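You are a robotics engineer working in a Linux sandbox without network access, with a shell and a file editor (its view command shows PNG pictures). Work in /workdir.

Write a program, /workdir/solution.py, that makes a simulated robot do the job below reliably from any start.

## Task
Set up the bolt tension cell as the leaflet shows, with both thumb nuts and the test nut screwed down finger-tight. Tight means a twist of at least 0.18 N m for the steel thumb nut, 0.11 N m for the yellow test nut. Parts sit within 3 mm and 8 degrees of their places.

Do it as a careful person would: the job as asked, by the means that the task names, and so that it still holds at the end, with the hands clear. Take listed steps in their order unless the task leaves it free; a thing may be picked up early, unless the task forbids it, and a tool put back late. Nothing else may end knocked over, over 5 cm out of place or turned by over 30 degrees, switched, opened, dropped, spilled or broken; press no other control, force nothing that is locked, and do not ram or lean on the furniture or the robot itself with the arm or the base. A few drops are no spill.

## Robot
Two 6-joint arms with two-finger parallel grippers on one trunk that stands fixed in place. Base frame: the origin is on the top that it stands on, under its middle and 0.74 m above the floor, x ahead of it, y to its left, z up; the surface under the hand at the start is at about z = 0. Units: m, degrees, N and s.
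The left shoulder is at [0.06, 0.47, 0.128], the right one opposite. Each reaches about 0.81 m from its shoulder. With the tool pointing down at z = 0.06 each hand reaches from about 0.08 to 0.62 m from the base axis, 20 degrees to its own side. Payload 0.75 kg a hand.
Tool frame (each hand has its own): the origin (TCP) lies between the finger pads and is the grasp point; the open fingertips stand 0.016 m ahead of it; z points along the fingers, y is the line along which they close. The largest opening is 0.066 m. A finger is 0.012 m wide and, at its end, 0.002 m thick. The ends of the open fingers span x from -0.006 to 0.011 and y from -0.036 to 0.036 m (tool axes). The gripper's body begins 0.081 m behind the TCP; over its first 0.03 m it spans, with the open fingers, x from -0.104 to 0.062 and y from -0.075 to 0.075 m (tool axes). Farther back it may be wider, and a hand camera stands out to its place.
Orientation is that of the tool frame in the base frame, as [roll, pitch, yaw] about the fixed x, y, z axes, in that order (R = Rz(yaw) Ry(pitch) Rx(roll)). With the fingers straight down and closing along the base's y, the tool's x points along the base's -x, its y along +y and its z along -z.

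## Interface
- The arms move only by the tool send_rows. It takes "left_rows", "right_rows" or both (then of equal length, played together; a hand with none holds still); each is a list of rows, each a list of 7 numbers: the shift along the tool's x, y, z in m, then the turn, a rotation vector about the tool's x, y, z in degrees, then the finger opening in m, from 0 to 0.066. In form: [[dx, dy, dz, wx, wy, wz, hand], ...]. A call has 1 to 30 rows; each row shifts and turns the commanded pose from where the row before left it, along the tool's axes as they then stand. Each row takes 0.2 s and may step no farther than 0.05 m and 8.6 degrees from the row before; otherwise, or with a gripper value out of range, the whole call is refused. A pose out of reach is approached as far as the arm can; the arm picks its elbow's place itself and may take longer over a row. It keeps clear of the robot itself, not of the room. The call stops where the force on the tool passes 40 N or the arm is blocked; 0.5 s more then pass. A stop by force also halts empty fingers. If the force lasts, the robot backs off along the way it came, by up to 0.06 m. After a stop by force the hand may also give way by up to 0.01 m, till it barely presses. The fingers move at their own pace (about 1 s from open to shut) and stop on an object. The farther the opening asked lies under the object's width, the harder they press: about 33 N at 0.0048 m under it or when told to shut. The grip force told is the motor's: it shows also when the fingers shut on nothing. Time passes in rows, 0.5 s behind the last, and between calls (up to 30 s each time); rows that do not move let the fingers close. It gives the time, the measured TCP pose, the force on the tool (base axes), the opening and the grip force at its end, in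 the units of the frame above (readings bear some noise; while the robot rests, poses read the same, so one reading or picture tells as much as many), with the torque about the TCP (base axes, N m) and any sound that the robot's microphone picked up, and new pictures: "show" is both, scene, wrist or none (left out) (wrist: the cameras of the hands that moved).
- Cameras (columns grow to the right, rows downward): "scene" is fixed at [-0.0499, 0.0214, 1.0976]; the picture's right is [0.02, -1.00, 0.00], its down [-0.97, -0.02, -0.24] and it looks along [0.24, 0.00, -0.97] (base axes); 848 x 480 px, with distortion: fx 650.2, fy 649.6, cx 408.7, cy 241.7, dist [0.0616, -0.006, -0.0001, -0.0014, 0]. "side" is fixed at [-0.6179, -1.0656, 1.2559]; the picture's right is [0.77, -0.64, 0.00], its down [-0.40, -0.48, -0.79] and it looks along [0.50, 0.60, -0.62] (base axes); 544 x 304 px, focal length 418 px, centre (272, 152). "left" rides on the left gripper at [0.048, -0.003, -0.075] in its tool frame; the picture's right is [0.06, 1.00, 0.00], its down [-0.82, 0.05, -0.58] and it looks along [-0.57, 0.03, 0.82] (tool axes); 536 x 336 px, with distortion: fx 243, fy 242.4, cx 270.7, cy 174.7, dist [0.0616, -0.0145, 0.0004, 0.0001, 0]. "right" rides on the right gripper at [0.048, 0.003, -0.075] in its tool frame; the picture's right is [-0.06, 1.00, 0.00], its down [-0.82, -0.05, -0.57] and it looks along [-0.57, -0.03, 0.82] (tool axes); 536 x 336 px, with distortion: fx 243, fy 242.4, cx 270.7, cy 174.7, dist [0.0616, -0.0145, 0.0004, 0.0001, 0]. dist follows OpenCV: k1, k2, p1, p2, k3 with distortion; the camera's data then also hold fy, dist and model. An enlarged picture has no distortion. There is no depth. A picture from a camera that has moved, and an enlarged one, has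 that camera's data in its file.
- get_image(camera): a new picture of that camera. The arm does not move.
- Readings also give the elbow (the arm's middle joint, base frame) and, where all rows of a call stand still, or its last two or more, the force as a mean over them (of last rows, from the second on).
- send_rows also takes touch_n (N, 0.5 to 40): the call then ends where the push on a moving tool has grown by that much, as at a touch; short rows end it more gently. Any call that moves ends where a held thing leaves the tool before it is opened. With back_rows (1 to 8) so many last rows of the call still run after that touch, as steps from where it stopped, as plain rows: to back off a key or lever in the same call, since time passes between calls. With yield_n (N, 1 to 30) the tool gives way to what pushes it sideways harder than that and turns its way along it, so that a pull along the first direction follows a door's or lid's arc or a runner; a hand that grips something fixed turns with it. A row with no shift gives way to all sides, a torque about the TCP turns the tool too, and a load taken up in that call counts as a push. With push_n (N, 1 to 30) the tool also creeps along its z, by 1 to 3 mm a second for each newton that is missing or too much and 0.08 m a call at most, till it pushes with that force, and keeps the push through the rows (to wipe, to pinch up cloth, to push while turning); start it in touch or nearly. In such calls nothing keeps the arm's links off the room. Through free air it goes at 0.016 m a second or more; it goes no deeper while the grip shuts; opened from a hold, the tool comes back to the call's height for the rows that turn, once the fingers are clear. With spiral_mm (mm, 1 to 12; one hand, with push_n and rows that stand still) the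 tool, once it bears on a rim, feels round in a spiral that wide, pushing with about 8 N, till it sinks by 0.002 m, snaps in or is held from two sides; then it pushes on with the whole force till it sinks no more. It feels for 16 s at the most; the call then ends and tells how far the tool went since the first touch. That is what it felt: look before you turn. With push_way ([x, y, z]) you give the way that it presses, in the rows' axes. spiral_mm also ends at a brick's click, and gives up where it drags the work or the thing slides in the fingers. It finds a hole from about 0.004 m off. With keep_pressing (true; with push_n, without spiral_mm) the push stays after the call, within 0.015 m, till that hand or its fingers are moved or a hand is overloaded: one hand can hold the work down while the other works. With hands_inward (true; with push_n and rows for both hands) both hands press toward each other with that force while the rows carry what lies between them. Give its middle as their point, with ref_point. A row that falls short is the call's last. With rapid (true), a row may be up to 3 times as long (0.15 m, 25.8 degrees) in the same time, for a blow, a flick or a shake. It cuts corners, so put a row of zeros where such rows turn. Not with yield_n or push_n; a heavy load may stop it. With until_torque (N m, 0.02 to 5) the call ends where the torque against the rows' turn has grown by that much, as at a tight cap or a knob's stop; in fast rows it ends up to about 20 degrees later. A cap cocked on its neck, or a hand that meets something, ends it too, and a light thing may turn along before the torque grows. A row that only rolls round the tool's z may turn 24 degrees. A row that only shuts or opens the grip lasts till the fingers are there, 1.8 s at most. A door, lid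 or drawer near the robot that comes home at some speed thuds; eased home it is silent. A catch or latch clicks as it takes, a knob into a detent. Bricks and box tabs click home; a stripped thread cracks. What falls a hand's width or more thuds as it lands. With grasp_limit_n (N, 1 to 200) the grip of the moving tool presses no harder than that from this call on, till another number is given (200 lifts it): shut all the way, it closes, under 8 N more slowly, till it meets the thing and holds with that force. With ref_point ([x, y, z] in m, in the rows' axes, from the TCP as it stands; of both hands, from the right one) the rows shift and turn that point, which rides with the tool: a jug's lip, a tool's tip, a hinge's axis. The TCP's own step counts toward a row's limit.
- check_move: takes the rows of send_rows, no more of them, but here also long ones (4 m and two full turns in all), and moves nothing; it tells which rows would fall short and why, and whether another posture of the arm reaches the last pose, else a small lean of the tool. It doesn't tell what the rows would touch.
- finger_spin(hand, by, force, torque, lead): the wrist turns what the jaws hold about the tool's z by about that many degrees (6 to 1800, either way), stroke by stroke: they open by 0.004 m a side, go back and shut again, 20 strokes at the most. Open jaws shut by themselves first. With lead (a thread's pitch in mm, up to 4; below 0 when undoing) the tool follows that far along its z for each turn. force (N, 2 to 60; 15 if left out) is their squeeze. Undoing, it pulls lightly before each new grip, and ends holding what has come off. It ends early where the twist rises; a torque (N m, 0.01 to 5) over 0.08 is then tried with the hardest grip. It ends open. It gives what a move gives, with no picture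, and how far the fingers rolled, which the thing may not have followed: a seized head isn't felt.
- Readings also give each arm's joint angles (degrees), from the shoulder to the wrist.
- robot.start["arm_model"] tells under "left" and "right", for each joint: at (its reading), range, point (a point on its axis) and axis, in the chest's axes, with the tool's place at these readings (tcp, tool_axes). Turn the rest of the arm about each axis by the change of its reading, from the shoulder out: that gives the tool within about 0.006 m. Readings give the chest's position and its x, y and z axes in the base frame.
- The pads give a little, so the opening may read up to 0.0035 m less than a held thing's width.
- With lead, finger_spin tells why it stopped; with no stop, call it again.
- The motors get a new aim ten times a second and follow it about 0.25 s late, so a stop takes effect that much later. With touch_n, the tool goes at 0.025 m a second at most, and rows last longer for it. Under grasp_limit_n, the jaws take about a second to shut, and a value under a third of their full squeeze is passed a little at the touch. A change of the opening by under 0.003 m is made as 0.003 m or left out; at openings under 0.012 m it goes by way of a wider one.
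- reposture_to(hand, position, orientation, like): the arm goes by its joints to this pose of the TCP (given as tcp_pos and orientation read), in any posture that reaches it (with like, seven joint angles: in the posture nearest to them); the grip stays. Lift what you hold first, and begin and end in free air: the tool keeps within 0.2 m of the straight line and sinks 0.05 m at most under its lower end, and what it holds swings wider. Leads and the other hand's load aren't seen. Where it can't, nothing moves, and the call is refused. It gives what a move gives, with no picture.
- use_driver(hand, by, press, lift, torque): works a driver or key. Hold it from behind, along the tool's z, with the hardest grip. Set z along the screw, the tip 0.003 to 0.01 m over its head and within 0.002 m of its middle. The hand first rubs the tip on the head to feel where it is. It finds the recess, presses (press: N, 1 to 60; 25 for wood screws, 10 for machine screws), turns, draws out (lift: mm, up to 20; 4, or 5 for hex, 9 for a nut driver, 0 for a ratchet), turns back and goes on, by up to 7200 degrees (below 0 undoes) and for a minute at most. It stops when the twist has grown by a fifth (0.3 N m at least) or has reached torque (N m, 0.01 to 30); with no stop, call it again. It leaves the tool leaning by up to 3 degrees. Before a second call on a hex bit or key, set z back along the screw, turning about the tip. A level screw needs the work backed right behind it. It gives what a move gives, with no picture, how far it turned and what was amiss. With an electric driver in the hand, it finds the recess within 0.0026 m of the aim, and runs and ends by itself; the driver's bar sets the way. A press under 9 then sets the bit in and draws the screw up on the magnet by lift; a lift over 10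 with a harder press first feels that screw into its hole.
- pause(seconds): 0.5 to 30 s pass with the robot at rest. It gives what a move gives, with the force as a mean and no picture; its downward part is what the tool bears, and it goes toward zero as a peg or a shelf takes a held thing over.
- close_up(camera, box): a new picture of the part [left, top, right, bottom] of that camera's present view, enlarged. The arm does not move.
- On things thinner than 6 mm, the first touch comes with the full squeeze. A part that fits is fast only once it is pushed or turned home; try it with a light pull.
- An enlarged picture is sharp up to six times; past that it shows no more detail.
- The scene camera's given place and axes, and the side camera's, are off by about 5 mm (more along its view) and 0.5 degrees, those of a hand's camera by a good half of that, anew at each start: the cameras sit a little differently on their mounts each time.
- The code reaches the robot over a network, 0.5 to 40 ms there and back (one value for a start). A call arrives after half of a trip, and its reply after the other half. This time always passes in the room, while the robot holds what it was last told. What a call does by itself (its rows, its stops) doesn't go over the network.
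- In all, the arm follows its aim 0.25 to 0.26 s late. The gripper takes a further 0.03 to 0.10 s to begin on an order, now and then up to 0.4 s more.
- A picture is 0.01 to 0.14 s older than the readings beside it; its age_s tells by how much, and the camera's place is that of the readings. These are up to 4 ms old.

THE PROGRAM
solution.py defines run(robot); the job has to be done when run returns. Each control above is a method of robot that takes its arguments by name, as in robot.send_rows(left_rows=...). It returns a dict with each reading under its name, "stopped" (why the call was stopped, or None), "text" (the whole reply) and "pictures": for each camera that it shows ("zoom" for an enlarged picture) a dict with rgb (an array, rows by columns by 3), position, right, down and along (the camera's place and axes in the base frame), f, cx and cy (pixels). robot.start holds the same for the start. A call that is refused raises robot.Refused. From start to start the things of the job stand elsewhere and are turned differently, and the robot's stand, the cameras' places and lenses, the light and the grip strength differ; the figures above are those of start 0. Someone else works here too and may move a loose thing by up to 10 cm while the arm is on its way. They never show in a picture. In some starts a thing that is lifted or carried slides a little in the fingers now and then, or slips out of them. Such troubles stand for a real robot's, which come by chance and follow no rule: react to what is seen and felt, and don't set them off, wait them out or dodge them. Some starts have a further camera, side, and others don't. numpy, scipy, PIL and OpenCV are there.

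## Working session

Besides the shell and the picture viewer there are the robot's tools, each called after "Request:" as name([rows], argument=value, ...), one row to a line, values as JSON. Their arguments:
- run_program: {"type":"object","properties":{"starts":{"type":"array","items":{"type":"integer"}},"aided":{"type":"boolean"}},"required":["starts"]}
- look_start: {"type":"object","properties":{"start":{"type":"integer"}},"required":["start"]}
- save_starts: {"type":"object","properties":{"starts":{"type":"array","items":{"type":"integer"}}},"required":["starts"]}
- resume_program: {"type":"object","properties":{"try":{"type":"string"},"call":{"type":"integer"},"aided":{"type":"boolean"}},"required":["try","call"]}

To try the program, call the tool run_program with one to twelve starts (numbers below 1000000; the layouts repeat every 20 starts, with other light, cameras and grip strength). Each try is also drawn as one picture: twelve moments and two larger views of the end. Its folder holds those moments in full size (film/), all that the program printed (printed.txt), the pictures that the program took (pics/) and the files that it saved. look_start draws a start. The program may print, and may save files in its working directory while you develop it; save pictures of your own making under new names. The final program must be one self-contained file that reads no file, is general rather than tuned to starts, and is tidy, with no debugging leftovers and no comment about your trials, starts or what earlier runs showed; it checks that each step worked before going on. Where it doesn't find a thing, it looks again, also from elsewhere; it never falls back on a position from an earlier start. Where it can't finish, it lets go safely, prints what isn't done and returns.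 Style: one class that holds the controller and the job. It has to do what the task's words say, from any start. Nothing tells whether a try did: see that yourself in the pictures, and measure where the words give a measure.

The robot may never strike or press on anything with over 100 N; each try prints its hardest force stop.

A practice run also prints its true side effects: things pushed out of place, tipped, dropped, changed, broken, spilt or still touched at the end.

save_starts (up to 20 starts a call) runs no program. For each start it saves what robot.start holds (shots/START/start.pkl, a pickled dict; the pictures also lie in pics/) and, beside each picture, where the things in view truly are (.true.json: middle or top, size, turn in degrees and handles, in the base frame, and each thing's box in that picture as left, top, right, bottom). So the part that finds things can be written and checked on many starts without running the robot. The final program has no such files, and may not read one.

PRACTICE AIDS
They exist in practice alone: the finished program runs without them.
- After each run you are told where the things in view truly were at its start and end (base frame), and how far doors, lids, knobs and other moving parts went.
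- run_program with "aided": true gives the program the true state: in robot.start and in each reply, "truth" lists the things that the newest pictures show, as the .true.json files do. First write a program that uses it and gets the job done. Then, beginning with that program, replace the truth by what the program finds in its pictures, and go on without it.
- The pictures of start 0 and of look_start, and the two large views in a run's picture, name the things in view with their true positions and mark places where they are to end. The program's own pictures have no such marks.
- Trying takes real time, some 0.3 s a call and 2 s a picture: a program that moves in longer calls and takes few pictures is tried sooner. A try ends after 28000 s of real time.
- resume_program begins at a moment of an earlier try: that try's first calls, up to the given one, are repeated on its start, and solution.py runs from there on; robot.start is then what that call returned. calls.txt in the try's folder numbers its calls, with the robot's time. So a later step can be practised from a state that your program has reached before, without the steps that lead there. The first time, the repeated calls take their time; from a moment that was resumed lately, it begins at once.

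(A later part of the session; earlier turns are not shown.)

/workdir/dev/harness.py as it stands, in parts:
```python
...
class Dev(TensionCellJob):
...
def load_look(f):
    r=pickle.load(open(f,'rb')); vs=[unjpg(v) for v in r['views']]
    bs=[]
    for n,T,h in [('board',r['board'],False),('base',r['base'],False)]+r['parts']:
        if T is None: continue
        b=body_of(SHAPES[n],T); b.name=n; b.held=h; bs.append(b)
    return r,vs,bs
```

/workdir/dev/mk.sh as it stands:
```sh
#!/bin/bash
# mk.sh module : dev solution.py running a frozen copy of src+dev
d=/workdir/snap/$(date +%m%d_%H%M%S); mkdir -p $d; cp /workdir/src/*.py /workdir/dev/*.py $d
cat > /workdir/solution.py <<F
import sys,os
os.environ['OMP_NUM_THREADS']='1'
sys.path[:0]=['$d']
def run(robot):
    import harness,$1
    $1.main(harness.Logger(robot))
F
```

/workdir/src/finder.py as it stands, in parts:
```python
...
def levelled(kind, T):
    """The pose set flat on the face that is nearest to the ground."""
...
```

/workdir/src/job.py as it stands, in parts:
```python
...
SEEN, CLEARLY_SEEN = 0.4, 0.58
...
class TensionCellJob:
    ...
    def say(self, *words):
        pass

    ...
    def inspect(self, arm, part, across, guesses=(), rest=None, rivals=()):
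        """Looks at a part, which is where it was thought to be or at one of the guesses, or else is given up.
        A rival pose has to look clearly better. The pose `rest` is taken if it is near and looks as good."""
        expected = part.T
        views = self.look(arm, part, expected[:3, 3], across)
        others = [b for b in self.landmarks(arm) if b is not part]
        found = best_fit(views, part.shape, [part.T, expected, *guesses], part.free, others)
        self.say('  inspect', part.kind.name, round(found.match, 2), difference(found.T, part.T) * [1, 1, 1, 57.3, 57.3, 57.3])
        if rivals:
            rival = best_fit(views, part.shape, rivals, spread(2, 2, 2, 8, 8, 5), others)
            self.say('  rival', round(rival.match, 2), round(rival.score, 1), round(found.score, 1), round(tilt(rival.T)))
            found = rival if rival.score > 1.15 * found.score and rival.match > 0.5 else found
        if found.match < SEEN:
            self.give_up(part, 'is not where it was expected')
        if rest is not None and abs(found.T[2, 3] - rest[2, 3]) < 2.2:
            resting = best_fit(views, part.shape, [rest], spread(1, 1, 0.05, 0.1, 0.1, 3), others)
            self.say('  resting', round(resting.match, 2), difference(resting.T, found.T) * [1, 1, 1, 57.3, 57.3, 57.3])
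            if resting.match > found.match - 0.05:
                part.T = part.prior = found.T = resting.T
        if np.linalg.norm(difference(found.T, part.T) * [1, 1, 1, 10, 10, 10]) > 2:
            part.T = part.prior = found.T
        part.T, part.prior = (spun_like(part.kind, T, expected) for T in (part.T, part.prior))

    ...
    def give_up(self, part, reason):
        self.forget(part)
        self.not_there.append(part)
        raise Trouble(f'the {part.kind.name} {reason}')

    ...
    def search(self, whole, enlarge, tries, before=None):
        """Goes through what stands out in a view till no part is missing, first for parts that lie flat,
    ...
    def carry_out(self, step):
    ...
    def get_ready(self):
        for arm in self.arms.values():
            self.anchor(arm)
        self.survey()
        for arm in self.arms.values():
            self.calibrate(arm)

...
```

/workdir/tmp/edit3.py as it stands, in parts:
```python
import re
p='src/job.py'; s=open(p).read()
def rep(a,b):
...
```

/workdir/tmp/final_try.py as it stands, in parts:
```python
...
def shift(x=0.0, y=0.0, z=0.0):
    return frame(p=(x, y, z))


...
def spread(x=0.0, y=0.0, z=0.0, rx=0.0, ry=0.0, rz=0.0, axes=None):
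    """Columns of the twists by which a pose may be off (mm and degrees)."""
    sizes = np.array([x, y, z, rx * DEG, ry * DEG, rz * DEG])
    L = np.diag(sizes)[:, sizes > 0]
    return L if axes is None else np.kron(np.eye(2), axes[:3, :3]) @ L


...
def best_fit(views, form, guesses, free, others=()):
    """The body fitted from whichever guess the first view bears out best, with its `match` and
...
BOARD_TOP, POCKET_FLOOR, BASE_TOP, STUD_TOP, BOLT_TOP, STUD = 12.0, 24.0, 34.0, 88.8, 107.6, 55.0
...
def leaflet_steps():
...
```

View /workdir/tmp/a.png

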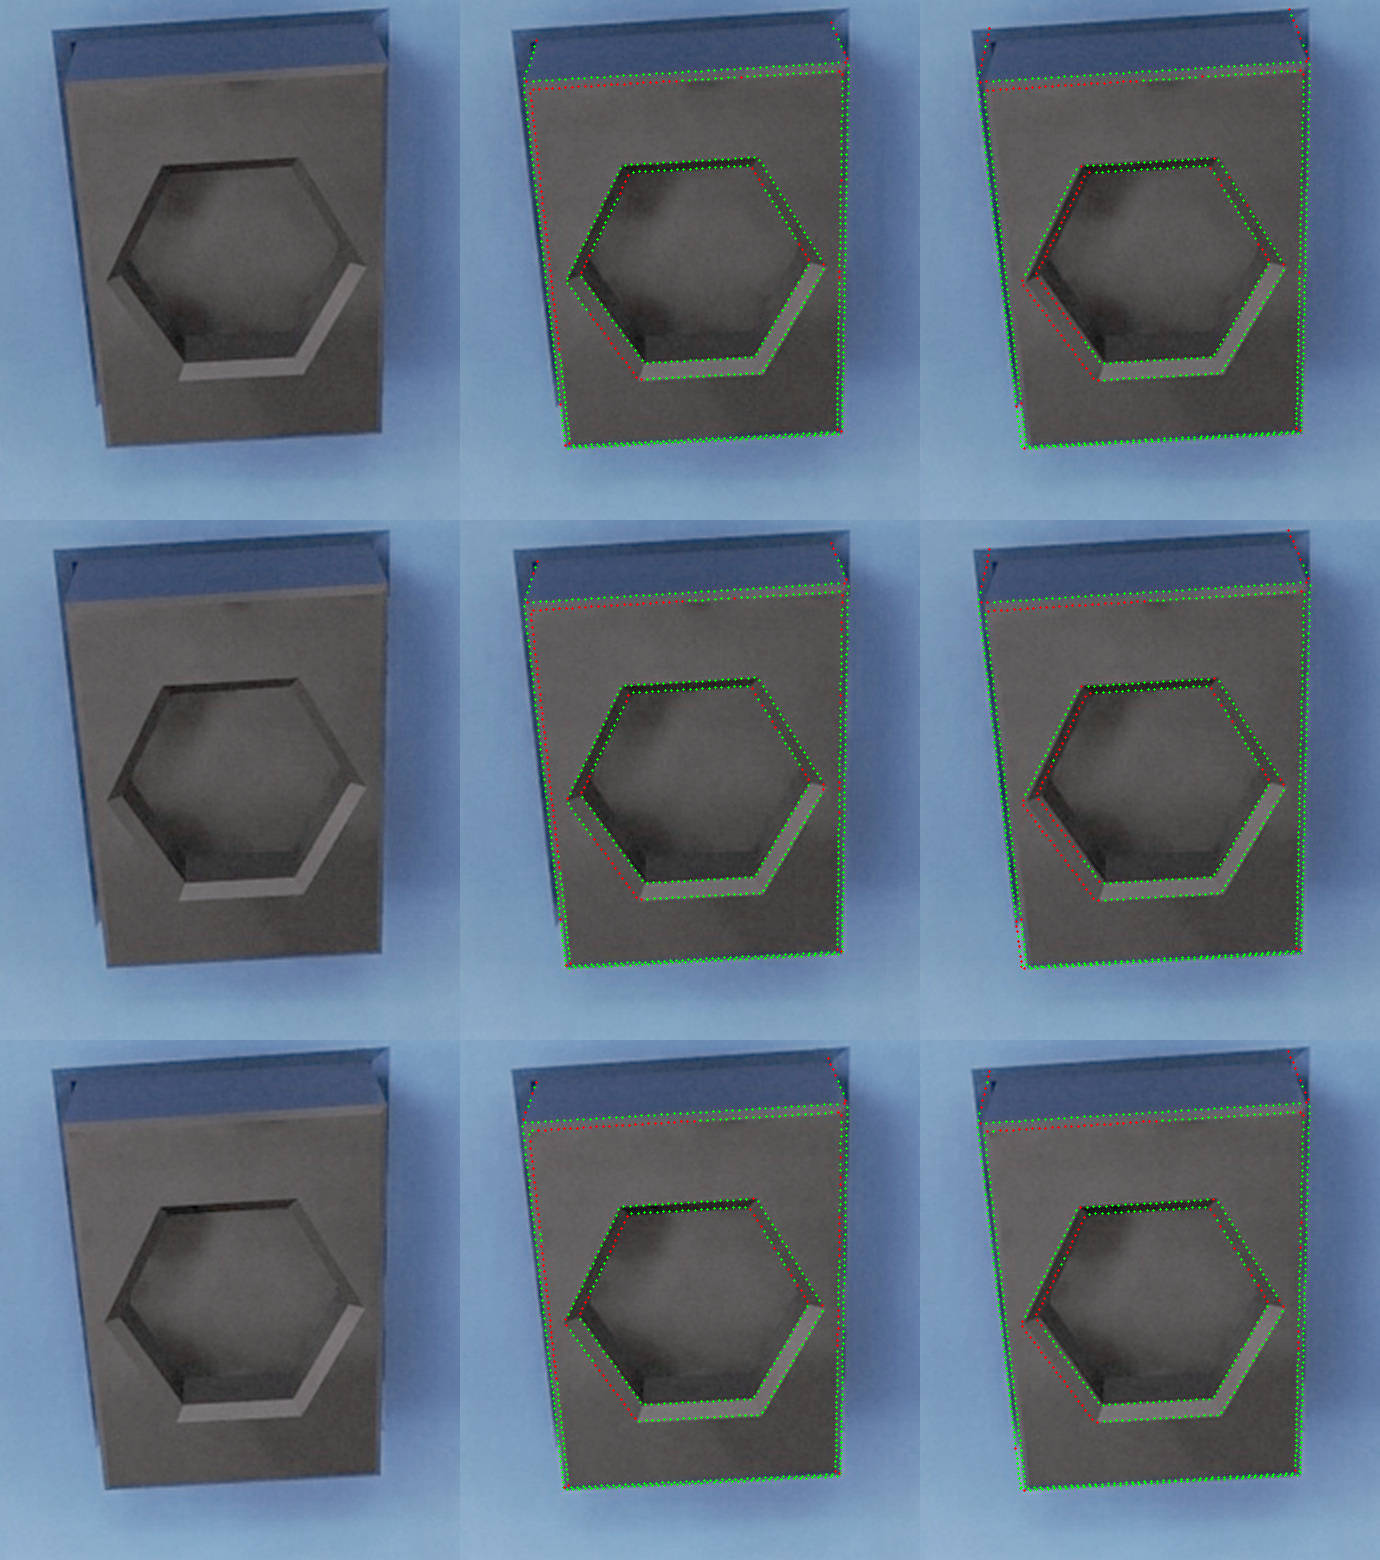

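```bash
cd /workdir && cat > tmp/t41.py <<'E'
import re,glob,numpy as np,collections
seat=dict(holder=36,bolt=73.8,ring=59,sleeve=52.5,plate=76,bush=82,washer=96)
D=collections.defaultdict(list)
for f in sorted(glob.glob('runs/0[12]*_start*/say.txt')+glob.glob('runs/03*_start*/say.txt')):
    if int(f[5:8])<15: continue
    L=open(f).read().splitlines(); direct=False
    for i,l in enumerate(L):
        if '] plan ' in l: direct='direct' in l
        m=re.search(r'\[(\d+)\]  released (\w+) \[(.*)\]',l)
        if m and direct and m.group(2) in seat:
            v=[float(x) for x in m.group(3).split()]; k=m.group(2)
            r=re.search(r'resting (\S+) \[(.*)\]',L[i-1])
            ins=re.search(r'inspect \w+ (\S+)',L[i-2 if r else i-1])
            last=[x for x in L[max(i-9,0):i] if re.search('pressed|pushed|wiggled',x)]
            hz=float(re.search(r'\[\d+\].*?\[(.*?)\]',last[-1]).group(1).split()[2]) if last else np.nan
            if r:
                d=[float(x) for x in r.group(2).split()]
                D[k].append((-d[2],float(r.group(1))-float(ins.group(1))))
                if abs(d[2])>1.3 or D[k][-1][1]<-0.05: print('  rest',f[5:17],m.group(1),k,'dz',-d[2],'dmatch %.2f'%D[k][-1][1],'hand',hz)
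            else: print('NOREST',f[5:17],m.group(1),k,'dz %.1f'%(v[2]-seat[k]),v[3:5],ins and ins.group(1),'hand',hz)
for k,v in D.items():
    v=np.array(v); print(k,len(v),'dz',np.percentile(v[:,0],[0,5,50,95,100]).round(2),'dm',np.percentile(v[:,1],[0,5,50,100]).round(2))
E
./py tmp/t41.py
```

```text
NOREST 017_start41/ 98 holder dz -0.2 [0.16, -0.42] 0.87 hand -0.28
NOREST 017_start41/ 126 bolt dz 0.4 [-0.07, -0.09] 0.79 hand -0.17
NOREST 017_start41/ 155 ring dz 1.5 [-0.19, 0.27] 0.83 hand 0.42
NOREST 017_start41/ 191 sleeve dz 0.5 [-0.08, 0.13] 0.79 hand -0.02
NOREST 017_start41/ 217 sleeve dz -0.3 [-0.25, 0.28] 0.68 hand -0.61
NOREST 017_start41/ 254 plate dz -0.4 [0.23, 0.09] 0.74 hand -0.48
NOREST 017_start41/ 580 bush dz 1.9 [0.83, 1.7] 0.83 hand 83.23
NOREST 017_start41/ 624 bush dz -0.0 [-0.25, -0.53] 0.76 hand 80.78
NOREST 017_start41/ 676 washer dz 1.6 [-0.34, 0.22] 0.81 hand 0.84
NOREST 017_start43/ 98 holder dz 1.6 [-0.06, -2.02] 0.75 hand -0.33
NOREST 017_start43/ 123 holder dz 1.2 [0.22, -1.65] 0.75 hand -0.4
NOREST 017_start43/ 155 bolt dz 0.3 [-0.04, -0.0] 0.78 hand -0.69
NOREST 017_start43/ 191 ring dz 1.3 [-0.23, 0.17] 0.83 hand -0.2
NOREST 017_start43/ 222 sleeve dz 0.7 [-0.1, 0.09] 0.81 hand -0.72
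NOREST 017_start43/ 253 sleeve dz 2.3 [-0.11, 0.22] 0.67 hand 0.23
NOREST 017_start43/ 288 sleeve dz 0.3 [-0.16, -0.03] 0.69 hand -0.4
NOREST 017_start43/ 318 plate dz -0.5 [0.36, 0.18] 0.77 hand -0.2
NOREST 017_start44/ 95 holder dz -0.3 [0.0, -0.32] 0.83 hand -0.08
NOREST 017_start44/ 125 bolt dz 0.3 [0.08, -0.02] 0.75 hand 1.1
NOREST 017_start44/ 155 ring dz 1.5 [0.55, -2.78] 0.83 hand 0.18
NOREST 017_start44/ 192 sleeve dz 0.5 [-0.13, 0.08] 0.74 hand 0.08
NOREST 017_start44/ 219 sleeve dz 0.4 [-0.14, 0.04] 0.71 hand -0.18
NOREST 017_start44/ 249 plate dz -0.5 [0.44, 0.22] 0.79 hand -0.31
NOREST 017_start44/ 635 bush dz -57.9 [-0.65, 0.03] 0.86 hand 92.52
NOREST 017_start44/ 689 bush dz -57.1 [-0.23, -0.06] 0.86 hand 83.7
NOREST 017_start44/ 763 bush dz -57.0 [-0.17, -0.09] 0.85 hand nan
NOREST 017_start44/ 826 bush dz -57.0 [-0.08, -0.11] 0.83 hand nan
NOREST 017_start44/ 904 bush dz -57.0 [-0.13, -0.2] 0.84 hand nan
NOREST 017_start44/ 979 bush dz -57.1 [-0.3, -0.01] 0.83 hand nan
NOREST 017_start44/ 1018 bush dz 2.1 [0.26, 0.43] 0.82 hand 82.98
NOREST 017_start44/ 1132 bush dz -56.2 [-0.22, -0.54] 0.78 hand nan
NOREST 017_start44/ 1168 bush dz 1.5 [-1.9, -2.42] 0.82 hand 82.59
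NOREST 017_start44/ 1195 washer dz 1.7 [-0.66, -0.44] 0.79 hand 96.01
NOREST 017_start48/ 96 holder dz 1.3 [0.35, 1.54] 0.73 hand -0.14
NOREST 017_start48/ 125 bolt dz 0.5 [0.02, -0.36] 0.71 hand 0.02
NOREST 017_start48/ 156 ring dz 1.4 [-0.49, 0.28] 0.82 hand 0.92
NOREST 017_start48/ 210 sleeve dz -0.1 [0.23, 0.3] 0.71 hand -0.39
NOREST 017_start48/ 241 sleeve dz 0.4 [-0.17, -0.1] 0.7 hand 0.09
NOREST 017_start48/ 272 plate dz -0.4 [0.15, 0.24] 0.75 hand -0.59
NOREST 017_start49/ 88 holder dz 0.0 [0.14, -0.34] 0.81 hand -0.09
NOREST 017_start49/ 117 bolt dz -0.4 [0.02, -0.14] 0.78 hand -0.21
NOREST 017_start49/ 169 ring dz 1.0 [0.22, 0.45] 0.81 hand 0.37
NOREST 017_start49/ 195 sleeve dz 0.7 [-0.05, 0.1] 0.78 hand -0.27
NOREST 017_start49/ 226 sleeve dz -0.2 [-0.23, 0.2] 0.74 hand -0.77
NOREST 017_start49/ 279 plate dz 0.1 [0.47, -0.18] 0.77 hand -0.08
NOREST 017_start55/ 154 holder dz -0.3 [0.1, -0.27] 0.83 hand 0.01
NOREST 017_start55/ 187 bolt dz 0.1 [0.11, 0.33] 0.73 hand 0.75
NOREST 017_start55/ 213 ring dz 1.2 [-0.13, 0.33] 0.83 hand 0.64
NOREST 017_start55/ 256 sleeve dz 0.3 [-0.07, 0.1] 0.74 hand 0.01
NOREST 017_start55/ 288 sleeve dz 0.0 [-0.24, 0.34] 0.71 hand -0.33
NOREST 017_start55/ 719 bush dz -56.7 [-0.19, 0.33] 0.86 hand 85.46
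NOREST 017_start55/ 757 bush dz 2.3 [-0.02, 0.58] 0.79 hand 83.43
NOREST 017_start55/ 910 bush dz -56.0 [-0.42, -0.4] 0.75 hand 91.43
NOREST 017_start55/ 1004 bush dz 0.8 [-0.27, -0.59] 0.81 hand 81.45
NOREST 017_start55/ 1041 washer dz 2.6 [-0.82, 0.22] 0.81 hand 1.07
NOREST 017_start55/ 1073 washer dz 2.3 [-0.61, -0.46] 0.83 hand 1.12
NOREST 017_start55/ 1113 washer dz 1.9 [-0.53, -0.78] 0.81 hand 0.93
NOREST 017_start57/ 93 holder dz -0.0 [0.21, 0.06] 0.8 hand -0.12
NOREST 017_start57/ 121 bolt dz 0.7 [-0.33, -0.57] 0.74 hand 0.41
NOREST 017_start57/ 153 ring dz 1.5 [-0.4, 0.12] 0.82 hand 0.79
NOREST 017_start57/ 182 sleeve dz 0.3 [-0.16, 0.18] 0.72 hand -0.29
NOREST 017_start57/ 208 sleeve dz -0.1 [-0.22, 0.21] 0.65 hand -0.69
NOREST 017_start57/ 237 plate dz -0.4 [0.41, 0.13] 0.78 hand -0.61
NOREST 017_start57/ 799 bush dz -58.2 [0.1, -0.85] 0.87 hand 118.31
NOREST 017_start57/ 832 bush dz 1.6 [-1.42, 2.67] 0.79 hand 81.93
NOREST 017_start57/ 873 washer dz 2.6 [-1.15, -0.16] 0.8 hand 96.53
NOREST 017_start57/ 914 washer dz 1.7 [-0.48, -0.18] 0.76 hand 1.0
NOREST 017_start59/ 91 holder dz -0.3 [0.11, -0.04] 0.69 hand -0.36
NOREST 017_start59/ 121 bolt dz 0.1 [0.01, 0.25] 0.68 hand -0.01
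NOREST 017_start59/ 150 ring dz 1.1 [-0.02, 0.12] 0.82 hand -0.12
NOREST 017_start59/ 178 sleeve dz 0.1 [-0.28, -0.07] 0.64 hand 0.35
NOREST 017_start59/ 207 sleeve dz 0.1 [-0.28, -0.03] 0.65 hand -0.38
NOREST 017_start59/ 238 plate dz -0.2 [0.66, -0.02] 0.78 hand -0.73
  rest 020_start60/ 496 bush dz 1.87 dmatch -0.01 hand 1.1
  rest 020_start60/ 524 bush dz -1.87 dmatch 0.00 hand -1.36
NOREST 020_start65/ 552 bush dz 2.5 [-0.32, -0.27] 0.86 hand 0.83
  rest 020_start66/ 503 bush dz -0.99 dmatch -0.07 hand -1.5
NOREST 020_start70/ 493 bush dz 2.9 [0.79, 0.35] 0.73 hand 1.1
NOREST 020_start71/ 493 bush dz 3.0 [-0.83, 1.29] 0.81 hand -2.27
  rest 020_start73/ 101 holder dz 1.61 dmatch 0.01 hand -0.38
NOREST 020_start73/ 536 bush dz 3.6 [0.28, -0.33] 0.82 hand 0.79
NOREST 020_start73/ 647 washer dz 5.7 [-2.47, -2.51] 0.6 hand -1.35
  rest 020_start79/ 557 bush dz -1.33 dmatch -0.03 hand -2.87
NOREST 021_start80/ 657 bush dz 2.2 [-0.48, 0.61] 0.82 hand 0.43
  rest 021_start81/ 486 bush dz -1.51 dmatch 0.01 hand -3.84
  rest 021_start82/ 424 bush dz -1.33 dmatch -0.04 hand -1.08
NOREST 021_start82/ 478 washer dz 5.5 [-0.51, 0.32] 0.56 hand -0.39
NOREST 021_start87/ 296 sleeve dz 2.6 [-0.16, 0.25] 0.66 hand -0.17
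  rest 021_start87/ 492 bush dz -1.44 dmatch -0.01 hand -3.92
NOREST 021_start88/ 181 holder dz 2.5 [5.18, -1.27] 0.72 hand -0.31
  rest 021_start88/ 212 holder dz 1.97 dmatch -0.03 hand -0.44
  rest 021_start88/ 621 bush dz -1.07 dmatch -0.06 hand -1.26
NOREST 021_start89/ 1096 bush dz 4.0 [0.46, 0.92] 0.75 hand -1.64
  rest 021_start89/ 1144 washer dz -1.5 dmatch -0.01 hand -1.15
NOREST 021_start96/ 401 bush dz 2.8 [0.27, -0.21] 0.87 hand -1.79
NOREST 023_start121 485 bush dz 2.6 [-0.88, 0.95] 0.74 hand 0.13
  rest 023_start128 630 bush dz -1.66 dmatch -0.01 hand -1.93
NOREST 023_start129 473 bush dz 3.0 [-0.21, 0.39] 0.84 hand 0.81
NOREST 024_start146 462 bush dz 3.0 [0.36, 0.1] 0.85 hand -2.55
NOREST 024_start147 265 sleeve dz 3.7 [-0.16, 0.4] 0.59 hand -0.45
  rest 024_start153 121 holder dz 2.04 dmatch -0.02 hand -0.44
  rest 024_start154 253 ring dz 1.83 dmatch 0.17 hand 0.08
  rest 024_start156 134 holder dz 1.39 dmatch -0.03 hand -0.39
  rest 024_start157 623 bush dz -1.52 dmatch -0.02 hand -1.11
  rest 024_start159 106 holder dz 1.32 dmatch -0.03 hand -0.01
  rest 024_start159 530 bush dz -1.71 dmatch -0.04 hand -1.26
  rest 028_start170 541 bush dz 2.18 dmatch -0.05 hand 0.56
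NOREST 028_start171 559 bush dz 3.1 [-0.01, -0.38] 0.86 hand 0.62
NOREST 028_start173 89 holder dz 2.3 [0.89, -2.67] 0.72 hand -0.22
  rest 028_start173 581 bush dz 1.37 dmatch -0.09 hand 0.86
  rest 028_start174 595 bush dz -1.54 dmatch -0.01 hand -1.35
  rest 028_start176 108 holder dz 1.56 dmatch -0.03 hand -0.39
NOREST 028_start177 646 washer dz 5.7 [-1.12, -2.47] 0.55 hand -0.5
NOREST 028_start178 552 bush dz 11.7 [1.07, 1.73] 0.81 hand 6.37
  rest 028_start179 85 holder dz 1.43 dmatch -0.01 hand -0.0
NOREST 028_start179 588 bush dz 2.5 [-0.5, -0.04] 0.84 hand 0.39
  rest 029_start184 530 bush dz -1.66 dmatch -0.05 hand -1.2
  rest 029_start186 557 bush dz 1.48 dmatch -0.04 hand -1.31
NOREST 029_start186 590 washer dz 2.2 [-2.13, 0.29] 0.83 hand -2.97
  rest 029_start186 622 washer dz 1.47 dmatch -0.02 hand -4.01
  rest 029_start191 582 bush dz -1.71 dmatch -0.05 hand -2.38
  rest 029_start195 566 bush dz -0.2 dmatch -0.18 hand -0.36
NOREST 029_start195 601 washer dz 8.6 [-2.15, -0.24] 0.4 hand 0.65
NOREST 029_start197 212 ring dz 3.5 [-0.02, 0.57] 0.4 hand -0.15
  rest 029_start198 155 holder dz 1.88 dmatch -0.01 hand -0.46
NOREST 029_start198 616 bush dz 3.0 [0.1, -0.42] 0.8 hand -1.42
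  rest 029_start198 667 washer dz 0.75 dmatch -0.07 hand -0.34
  rest 029_start199 114 holder dz 1.47 dmatch -0.03 hand -0.21
NOREST 029_start208 620 bush dz 2.9 [0.05, -0.02] 0.87 hand -1.04
NOREST 031_start303 163 holder dz 2.2 [-4.08, -0.91] 0.71 hand -0.16
NOREST 031_start303 192 holder dz 2.9 [1.58, -3.35] 0.7 hand -0.03
  rest 031_start303 219 holder dz 2.01 dmatch -0.03 hand -0.24
holder 64 dz [-0.35 -0.3  -0.08  1.84  2.04] dm [-0.03 -0.03  0.    0.01]
bolt 62 dz [-0.51 -0.39  0.22  0.83  0.95] dm [-0.04 -0.01  0.    0.05]
ring 55 dz [-0.25 -0.05  0.12  1.08  1.83] dm [-0.01 -0.01  0.    0.17]
sleeve 118 dz [-0.94 -0.66  0.02  0.35  0.48] dm [-0.02 -0.01  0.    0.05]
plate 57 dz [-0.43 -0.41 -0.25  0.11  0.19] dm [-0.02 -0.01  0.    0.01]
bush 43 dz [-1.87 -1.7  -0.54  1.47  2.18] dm [-0.18 -0.07 -0.02  0.03]
washer 50 dz [-1.5  -0.81 -0.19  1.15  1.47] dm [-0.07 -0.04 -0.    0.04]
```

```bash
cd /workdir && sed -n 80,110p dev/harness.py; cat > tmp/t42.py <<'E'
from harness import *
import re
from multiprocessing import Pool
steps={}
for s in leaflet_steps(): steps[s.kind.name]=s
def cases():
  for f in sorted(glob.glob('runs/0[23]*_start*/say.txt')):
    L=open(f).read().splitlines(); direct=False
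    for i,l in enumerate(L):
        if '] plan ' in l: direct='direct' in l
        m=re.search(r'\[(\d+)\]  released ([a-z ]+) \[(.*)\]',l)
        if m and direct and 'resting' not in L[i-1]:
            yield f.split('/')[1],int(m.group(1)),m.group(2),[float(x) for x in m.group(3).split()],float(re.search(r'inspect [a-z ]+ (\S+)',L[i-1]).group(1))
def work(c):
    run,n,k,v,match=c
    try: r,vs,bs=load_look(f'runs/{run}/log/look_{n:04d}.pkl')
    except Exception as e: return None
    st=steps[k]; kind=st.kind
    P=r['base']@shift(*v[:3])
    h=min([b for b in bs if b.shape is kind.shape],key=lambda b:np.linalg.norm((b.T-P)[:3,3])); others=[b for b in bs if b is not h]
    rest=levelled(kind,h.T); rest[2,3]=st.seat
    ax=r['base']@shift(STUD*np.sign(v[0]) if abs(v[0])>30 else 0); rest[:2,3]=ax[:2,3]
    b=best_fit(vs,kind.shape,[rest],spread(1,1,.05,.1,.1,3),others)
    return run,n,k,round(v[2]-st.seat,1),match,round(b.match,2),round(b.match-match,2)
with Pool(8) as p: out=[o for o in p.map(work,list(cases())) if o]
for o in sorted(out,key=lambda o:o[2]):
    if 'nut' not in o[2] or o[-1]>-0.15: print(*o)
for k in('thumb nut','test nut'): print(k,np.percentile([o[-1] for o in out if o[2]==k],[0,50,90,100]))
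E
./py tmp/t42.py
```

```text
        for a in s.arms.values(): a.way_out=Z
    def seed(s,truth):
        for b in true_bodies(truth):
            if b.name=='board': s.board=b
            elif b.name=='base': s.base=b
            else: b.kind=KINDS[b.name]; b.match=1; s.remember(b)
        s.leaflet=body_of(LEAFLET,s.board.T@LEAFLET_ON_BOARD); s.furniture+=[s.board,s.base,s.leaflet]
def looks(run):
    for f in sorted(glob.glob(f'/workdir/runs/{run}/log/look_*.pkl')): yield int(f[-8:-4]),f
def load_look(f):
    r=pickle.load(open(f,'rb')); vs=[unjpg(v) for v in r['views']]
    bs=[]
    for n,T,h in [('board',r['board'],False),('base',r['base'],False)]+r['parts']:
        if T is None: continue
        b=body_of(SHAPES[n],T); b.name=n; b.held=h; bs.append(b)
    return r,vs,bs
020_start65 552 bush 2.5 0.86 0.76 -0.1
020_start70 493 bush 2.9 0.73 0.67 -0.06
020_start71 493 bush 3.0 0.81 0.7 -0.11
020_start73 536 bush 3.6 0.82 0.67 -0.15
021_start80 657 bush 2.2 0.82 0.74 -0.08
021_start89 1096 bush 4.0 0.75 0.59 -0.16
021_start96 401 bush 2.8 0.87 0.73 -0.14
023_start121 485 bush 2.6 0.74 0.65 -0.09
023_start129 473 bush 3.0 0.84 0.73 -0.11
024_start146 462 bush 3.0 0.85 0.72 -0.13
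028_start171 559 bush 3.1 0.86 0.75 -0.11
028_start178 552 bush 11.7 0.81 0.52 -0.29
028_start179 588 bush 2.5 0.84 0.77 -0.07
029_start198 616 bush 3.0 0.8 0.68 -0.12
029_start208 620 bush 2.9 0.87 0.77 -0.1
021_start88 181 holder 2.5 0.72 0.69 -0.03
028_start173 89 holder 2.3 0.72 0.67 -0.05
031_start303 163 holder 2.2 0.71 0.7 -0.01
031_start303 192 holder 2.9 0.7 0.7 0.0
029_start197 212 ring 3.5 0.4 0.85 0.45
021_start87 296 sleeve 2.6 0.66 0.66 0.0
024_start147 265 sleeve 3.7 0.59 0.65 0.06
020_start73 647 washer 5.7 0.6 0.76 0.16
021_start82 478 washer 5.5 0.56 0.84 0.28
028_start177 646 washer 5.7 0.55 0.76 0.21
029_start186 590 washer 2.2 0.83 0.78 -0.05
029_start195 601 washer 8.6 0.4 0.78 0.38
thumb nut [-0.26 -0.21 -0.18 -0.16]
test nut [-0.32 -0.2  -0.17 -0.15]
```

```bash
cd /workdir && cat > tmp/edit4.py <<'E'
p='src/job.py'; s=open(p).read()
def rep(a,b):
    global s
    assert s.count(a)==1,(s.count(a),a)
    s=s.replace(a,b)
rep('''The pose `rest` is taken if it is near and looks as good."""''','''The pose `rest` is taken if it looks about as good."""''')
rep('''        if found.match < SEEN:
            self.give_up(part, 'is not where it was expected')
        if rest is not None and abs(found.T[2, 3] - rest[2, 3]) < 2.2:
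''','''        if rest is not None:
''')
rep('''            if resting.match > found.match - 0.05:
                part.T = part.prior = found.T = resting.T
''','''            if resting.match > found.match - (0.05 if abs(found.T[2, 3] - rest[2, 3]) < 2.2 else 0.03):
                found, part.T, part.prior = resting, resting.T, resting.T
        if found.match < SEEN:
            self.give_up(part, 'is not where it was expected')
''')
open(p,'w').write(s)
E
python3 tmp/edit4.py && grep -n -A24 "def inspect" src/job.py | cut -c1-130; cat > dev/full303.py <<'E'
"""as full, but start 303 stops after the second step"""
from harness import *
def main(robot):
    j=Dev(robot); start=int(os.getcwd().split('start')[-1].split('_')[0])
    try:
        if start==303:
            j.get_ready()
            for s in j.steps[:2]: j.carry_out(s)
        else: j.run()
    except Exception:
        j.say(traceback.format_exc()); raise
    finally: j.say('END t',robot.last.get('time'),'cpu %.0f'%time.process_time())
E
dev/mk.sh full303
```

```text
344:    def inspect(self, arm, part, across, guesses=(), rest=None, rivals=()):
345-        """Looks at a part, which is where it was thought to be or at one of the guesses, or else is given up.
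346-        A rival pose has to look clearly better. The pose `rest` is taken if it looks about as good."""
347-        expected = part.T
348-        views = self.look(arm, part, expected[:3, 3], across)
349-        others = [b for b in self.landmarks(arm) if b is not part]
350-        found = best_fit(views, part.shape, [part.T, expected, *guesses], part.free, others)
351-        self.say('  inspect', part.kind.name, round(found.match, 2), difference(found.T, part.T) * [1, 1, 1, 57.3, 57.3, 57.3]
352-        if rivals:
353-            rival = best_fit(views, part.shape, rivals, spread(2, 2, 2, 8, 8, 5), others)
354-            self.say('  rival', round(rival.match, 2), round(rival.score, 1), round(found.score, 1), round(tilt(rival.T)))
355-            found = rival if rival.score > 1.15 * found.score and rival.match > 0.5 else found
356-        if rest is not None:
357-            resting = best_fit(views, part.shape, [rest], spread(1, 1, 0.05, 0.1, 0.1, 3), others)
358-            self.say('  resting', round(resting.match, 2), difference(resting.T, found.T) * [1, 1, 1, 57.3, 57.3, 57.3])
359-            if resting.match > found.match - (0.05 if abs(found.T[2, 3] - rest[2, 3]) < 2.2 else 0.03):
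360-                found, part.T, part.prior = resting, resting.T, resting.T
361-        if found.match < SEEN:
362-            self.give_up(part, 'is not where it was expected')
363-        if np.linalg.norm(difference(found.T, part.T) * [1, 1, 1, 10, 10, 10]) > 2:
364-            part.T = part.prior = found.T
365-        part.T, part.prior = (spun_like(part.kind, T, expected) for T in (part.T, part.prior))
366-
367-    def calibrate(self, arm):
368-        """Learns the arm's errors from views of the board in different postures."""
```

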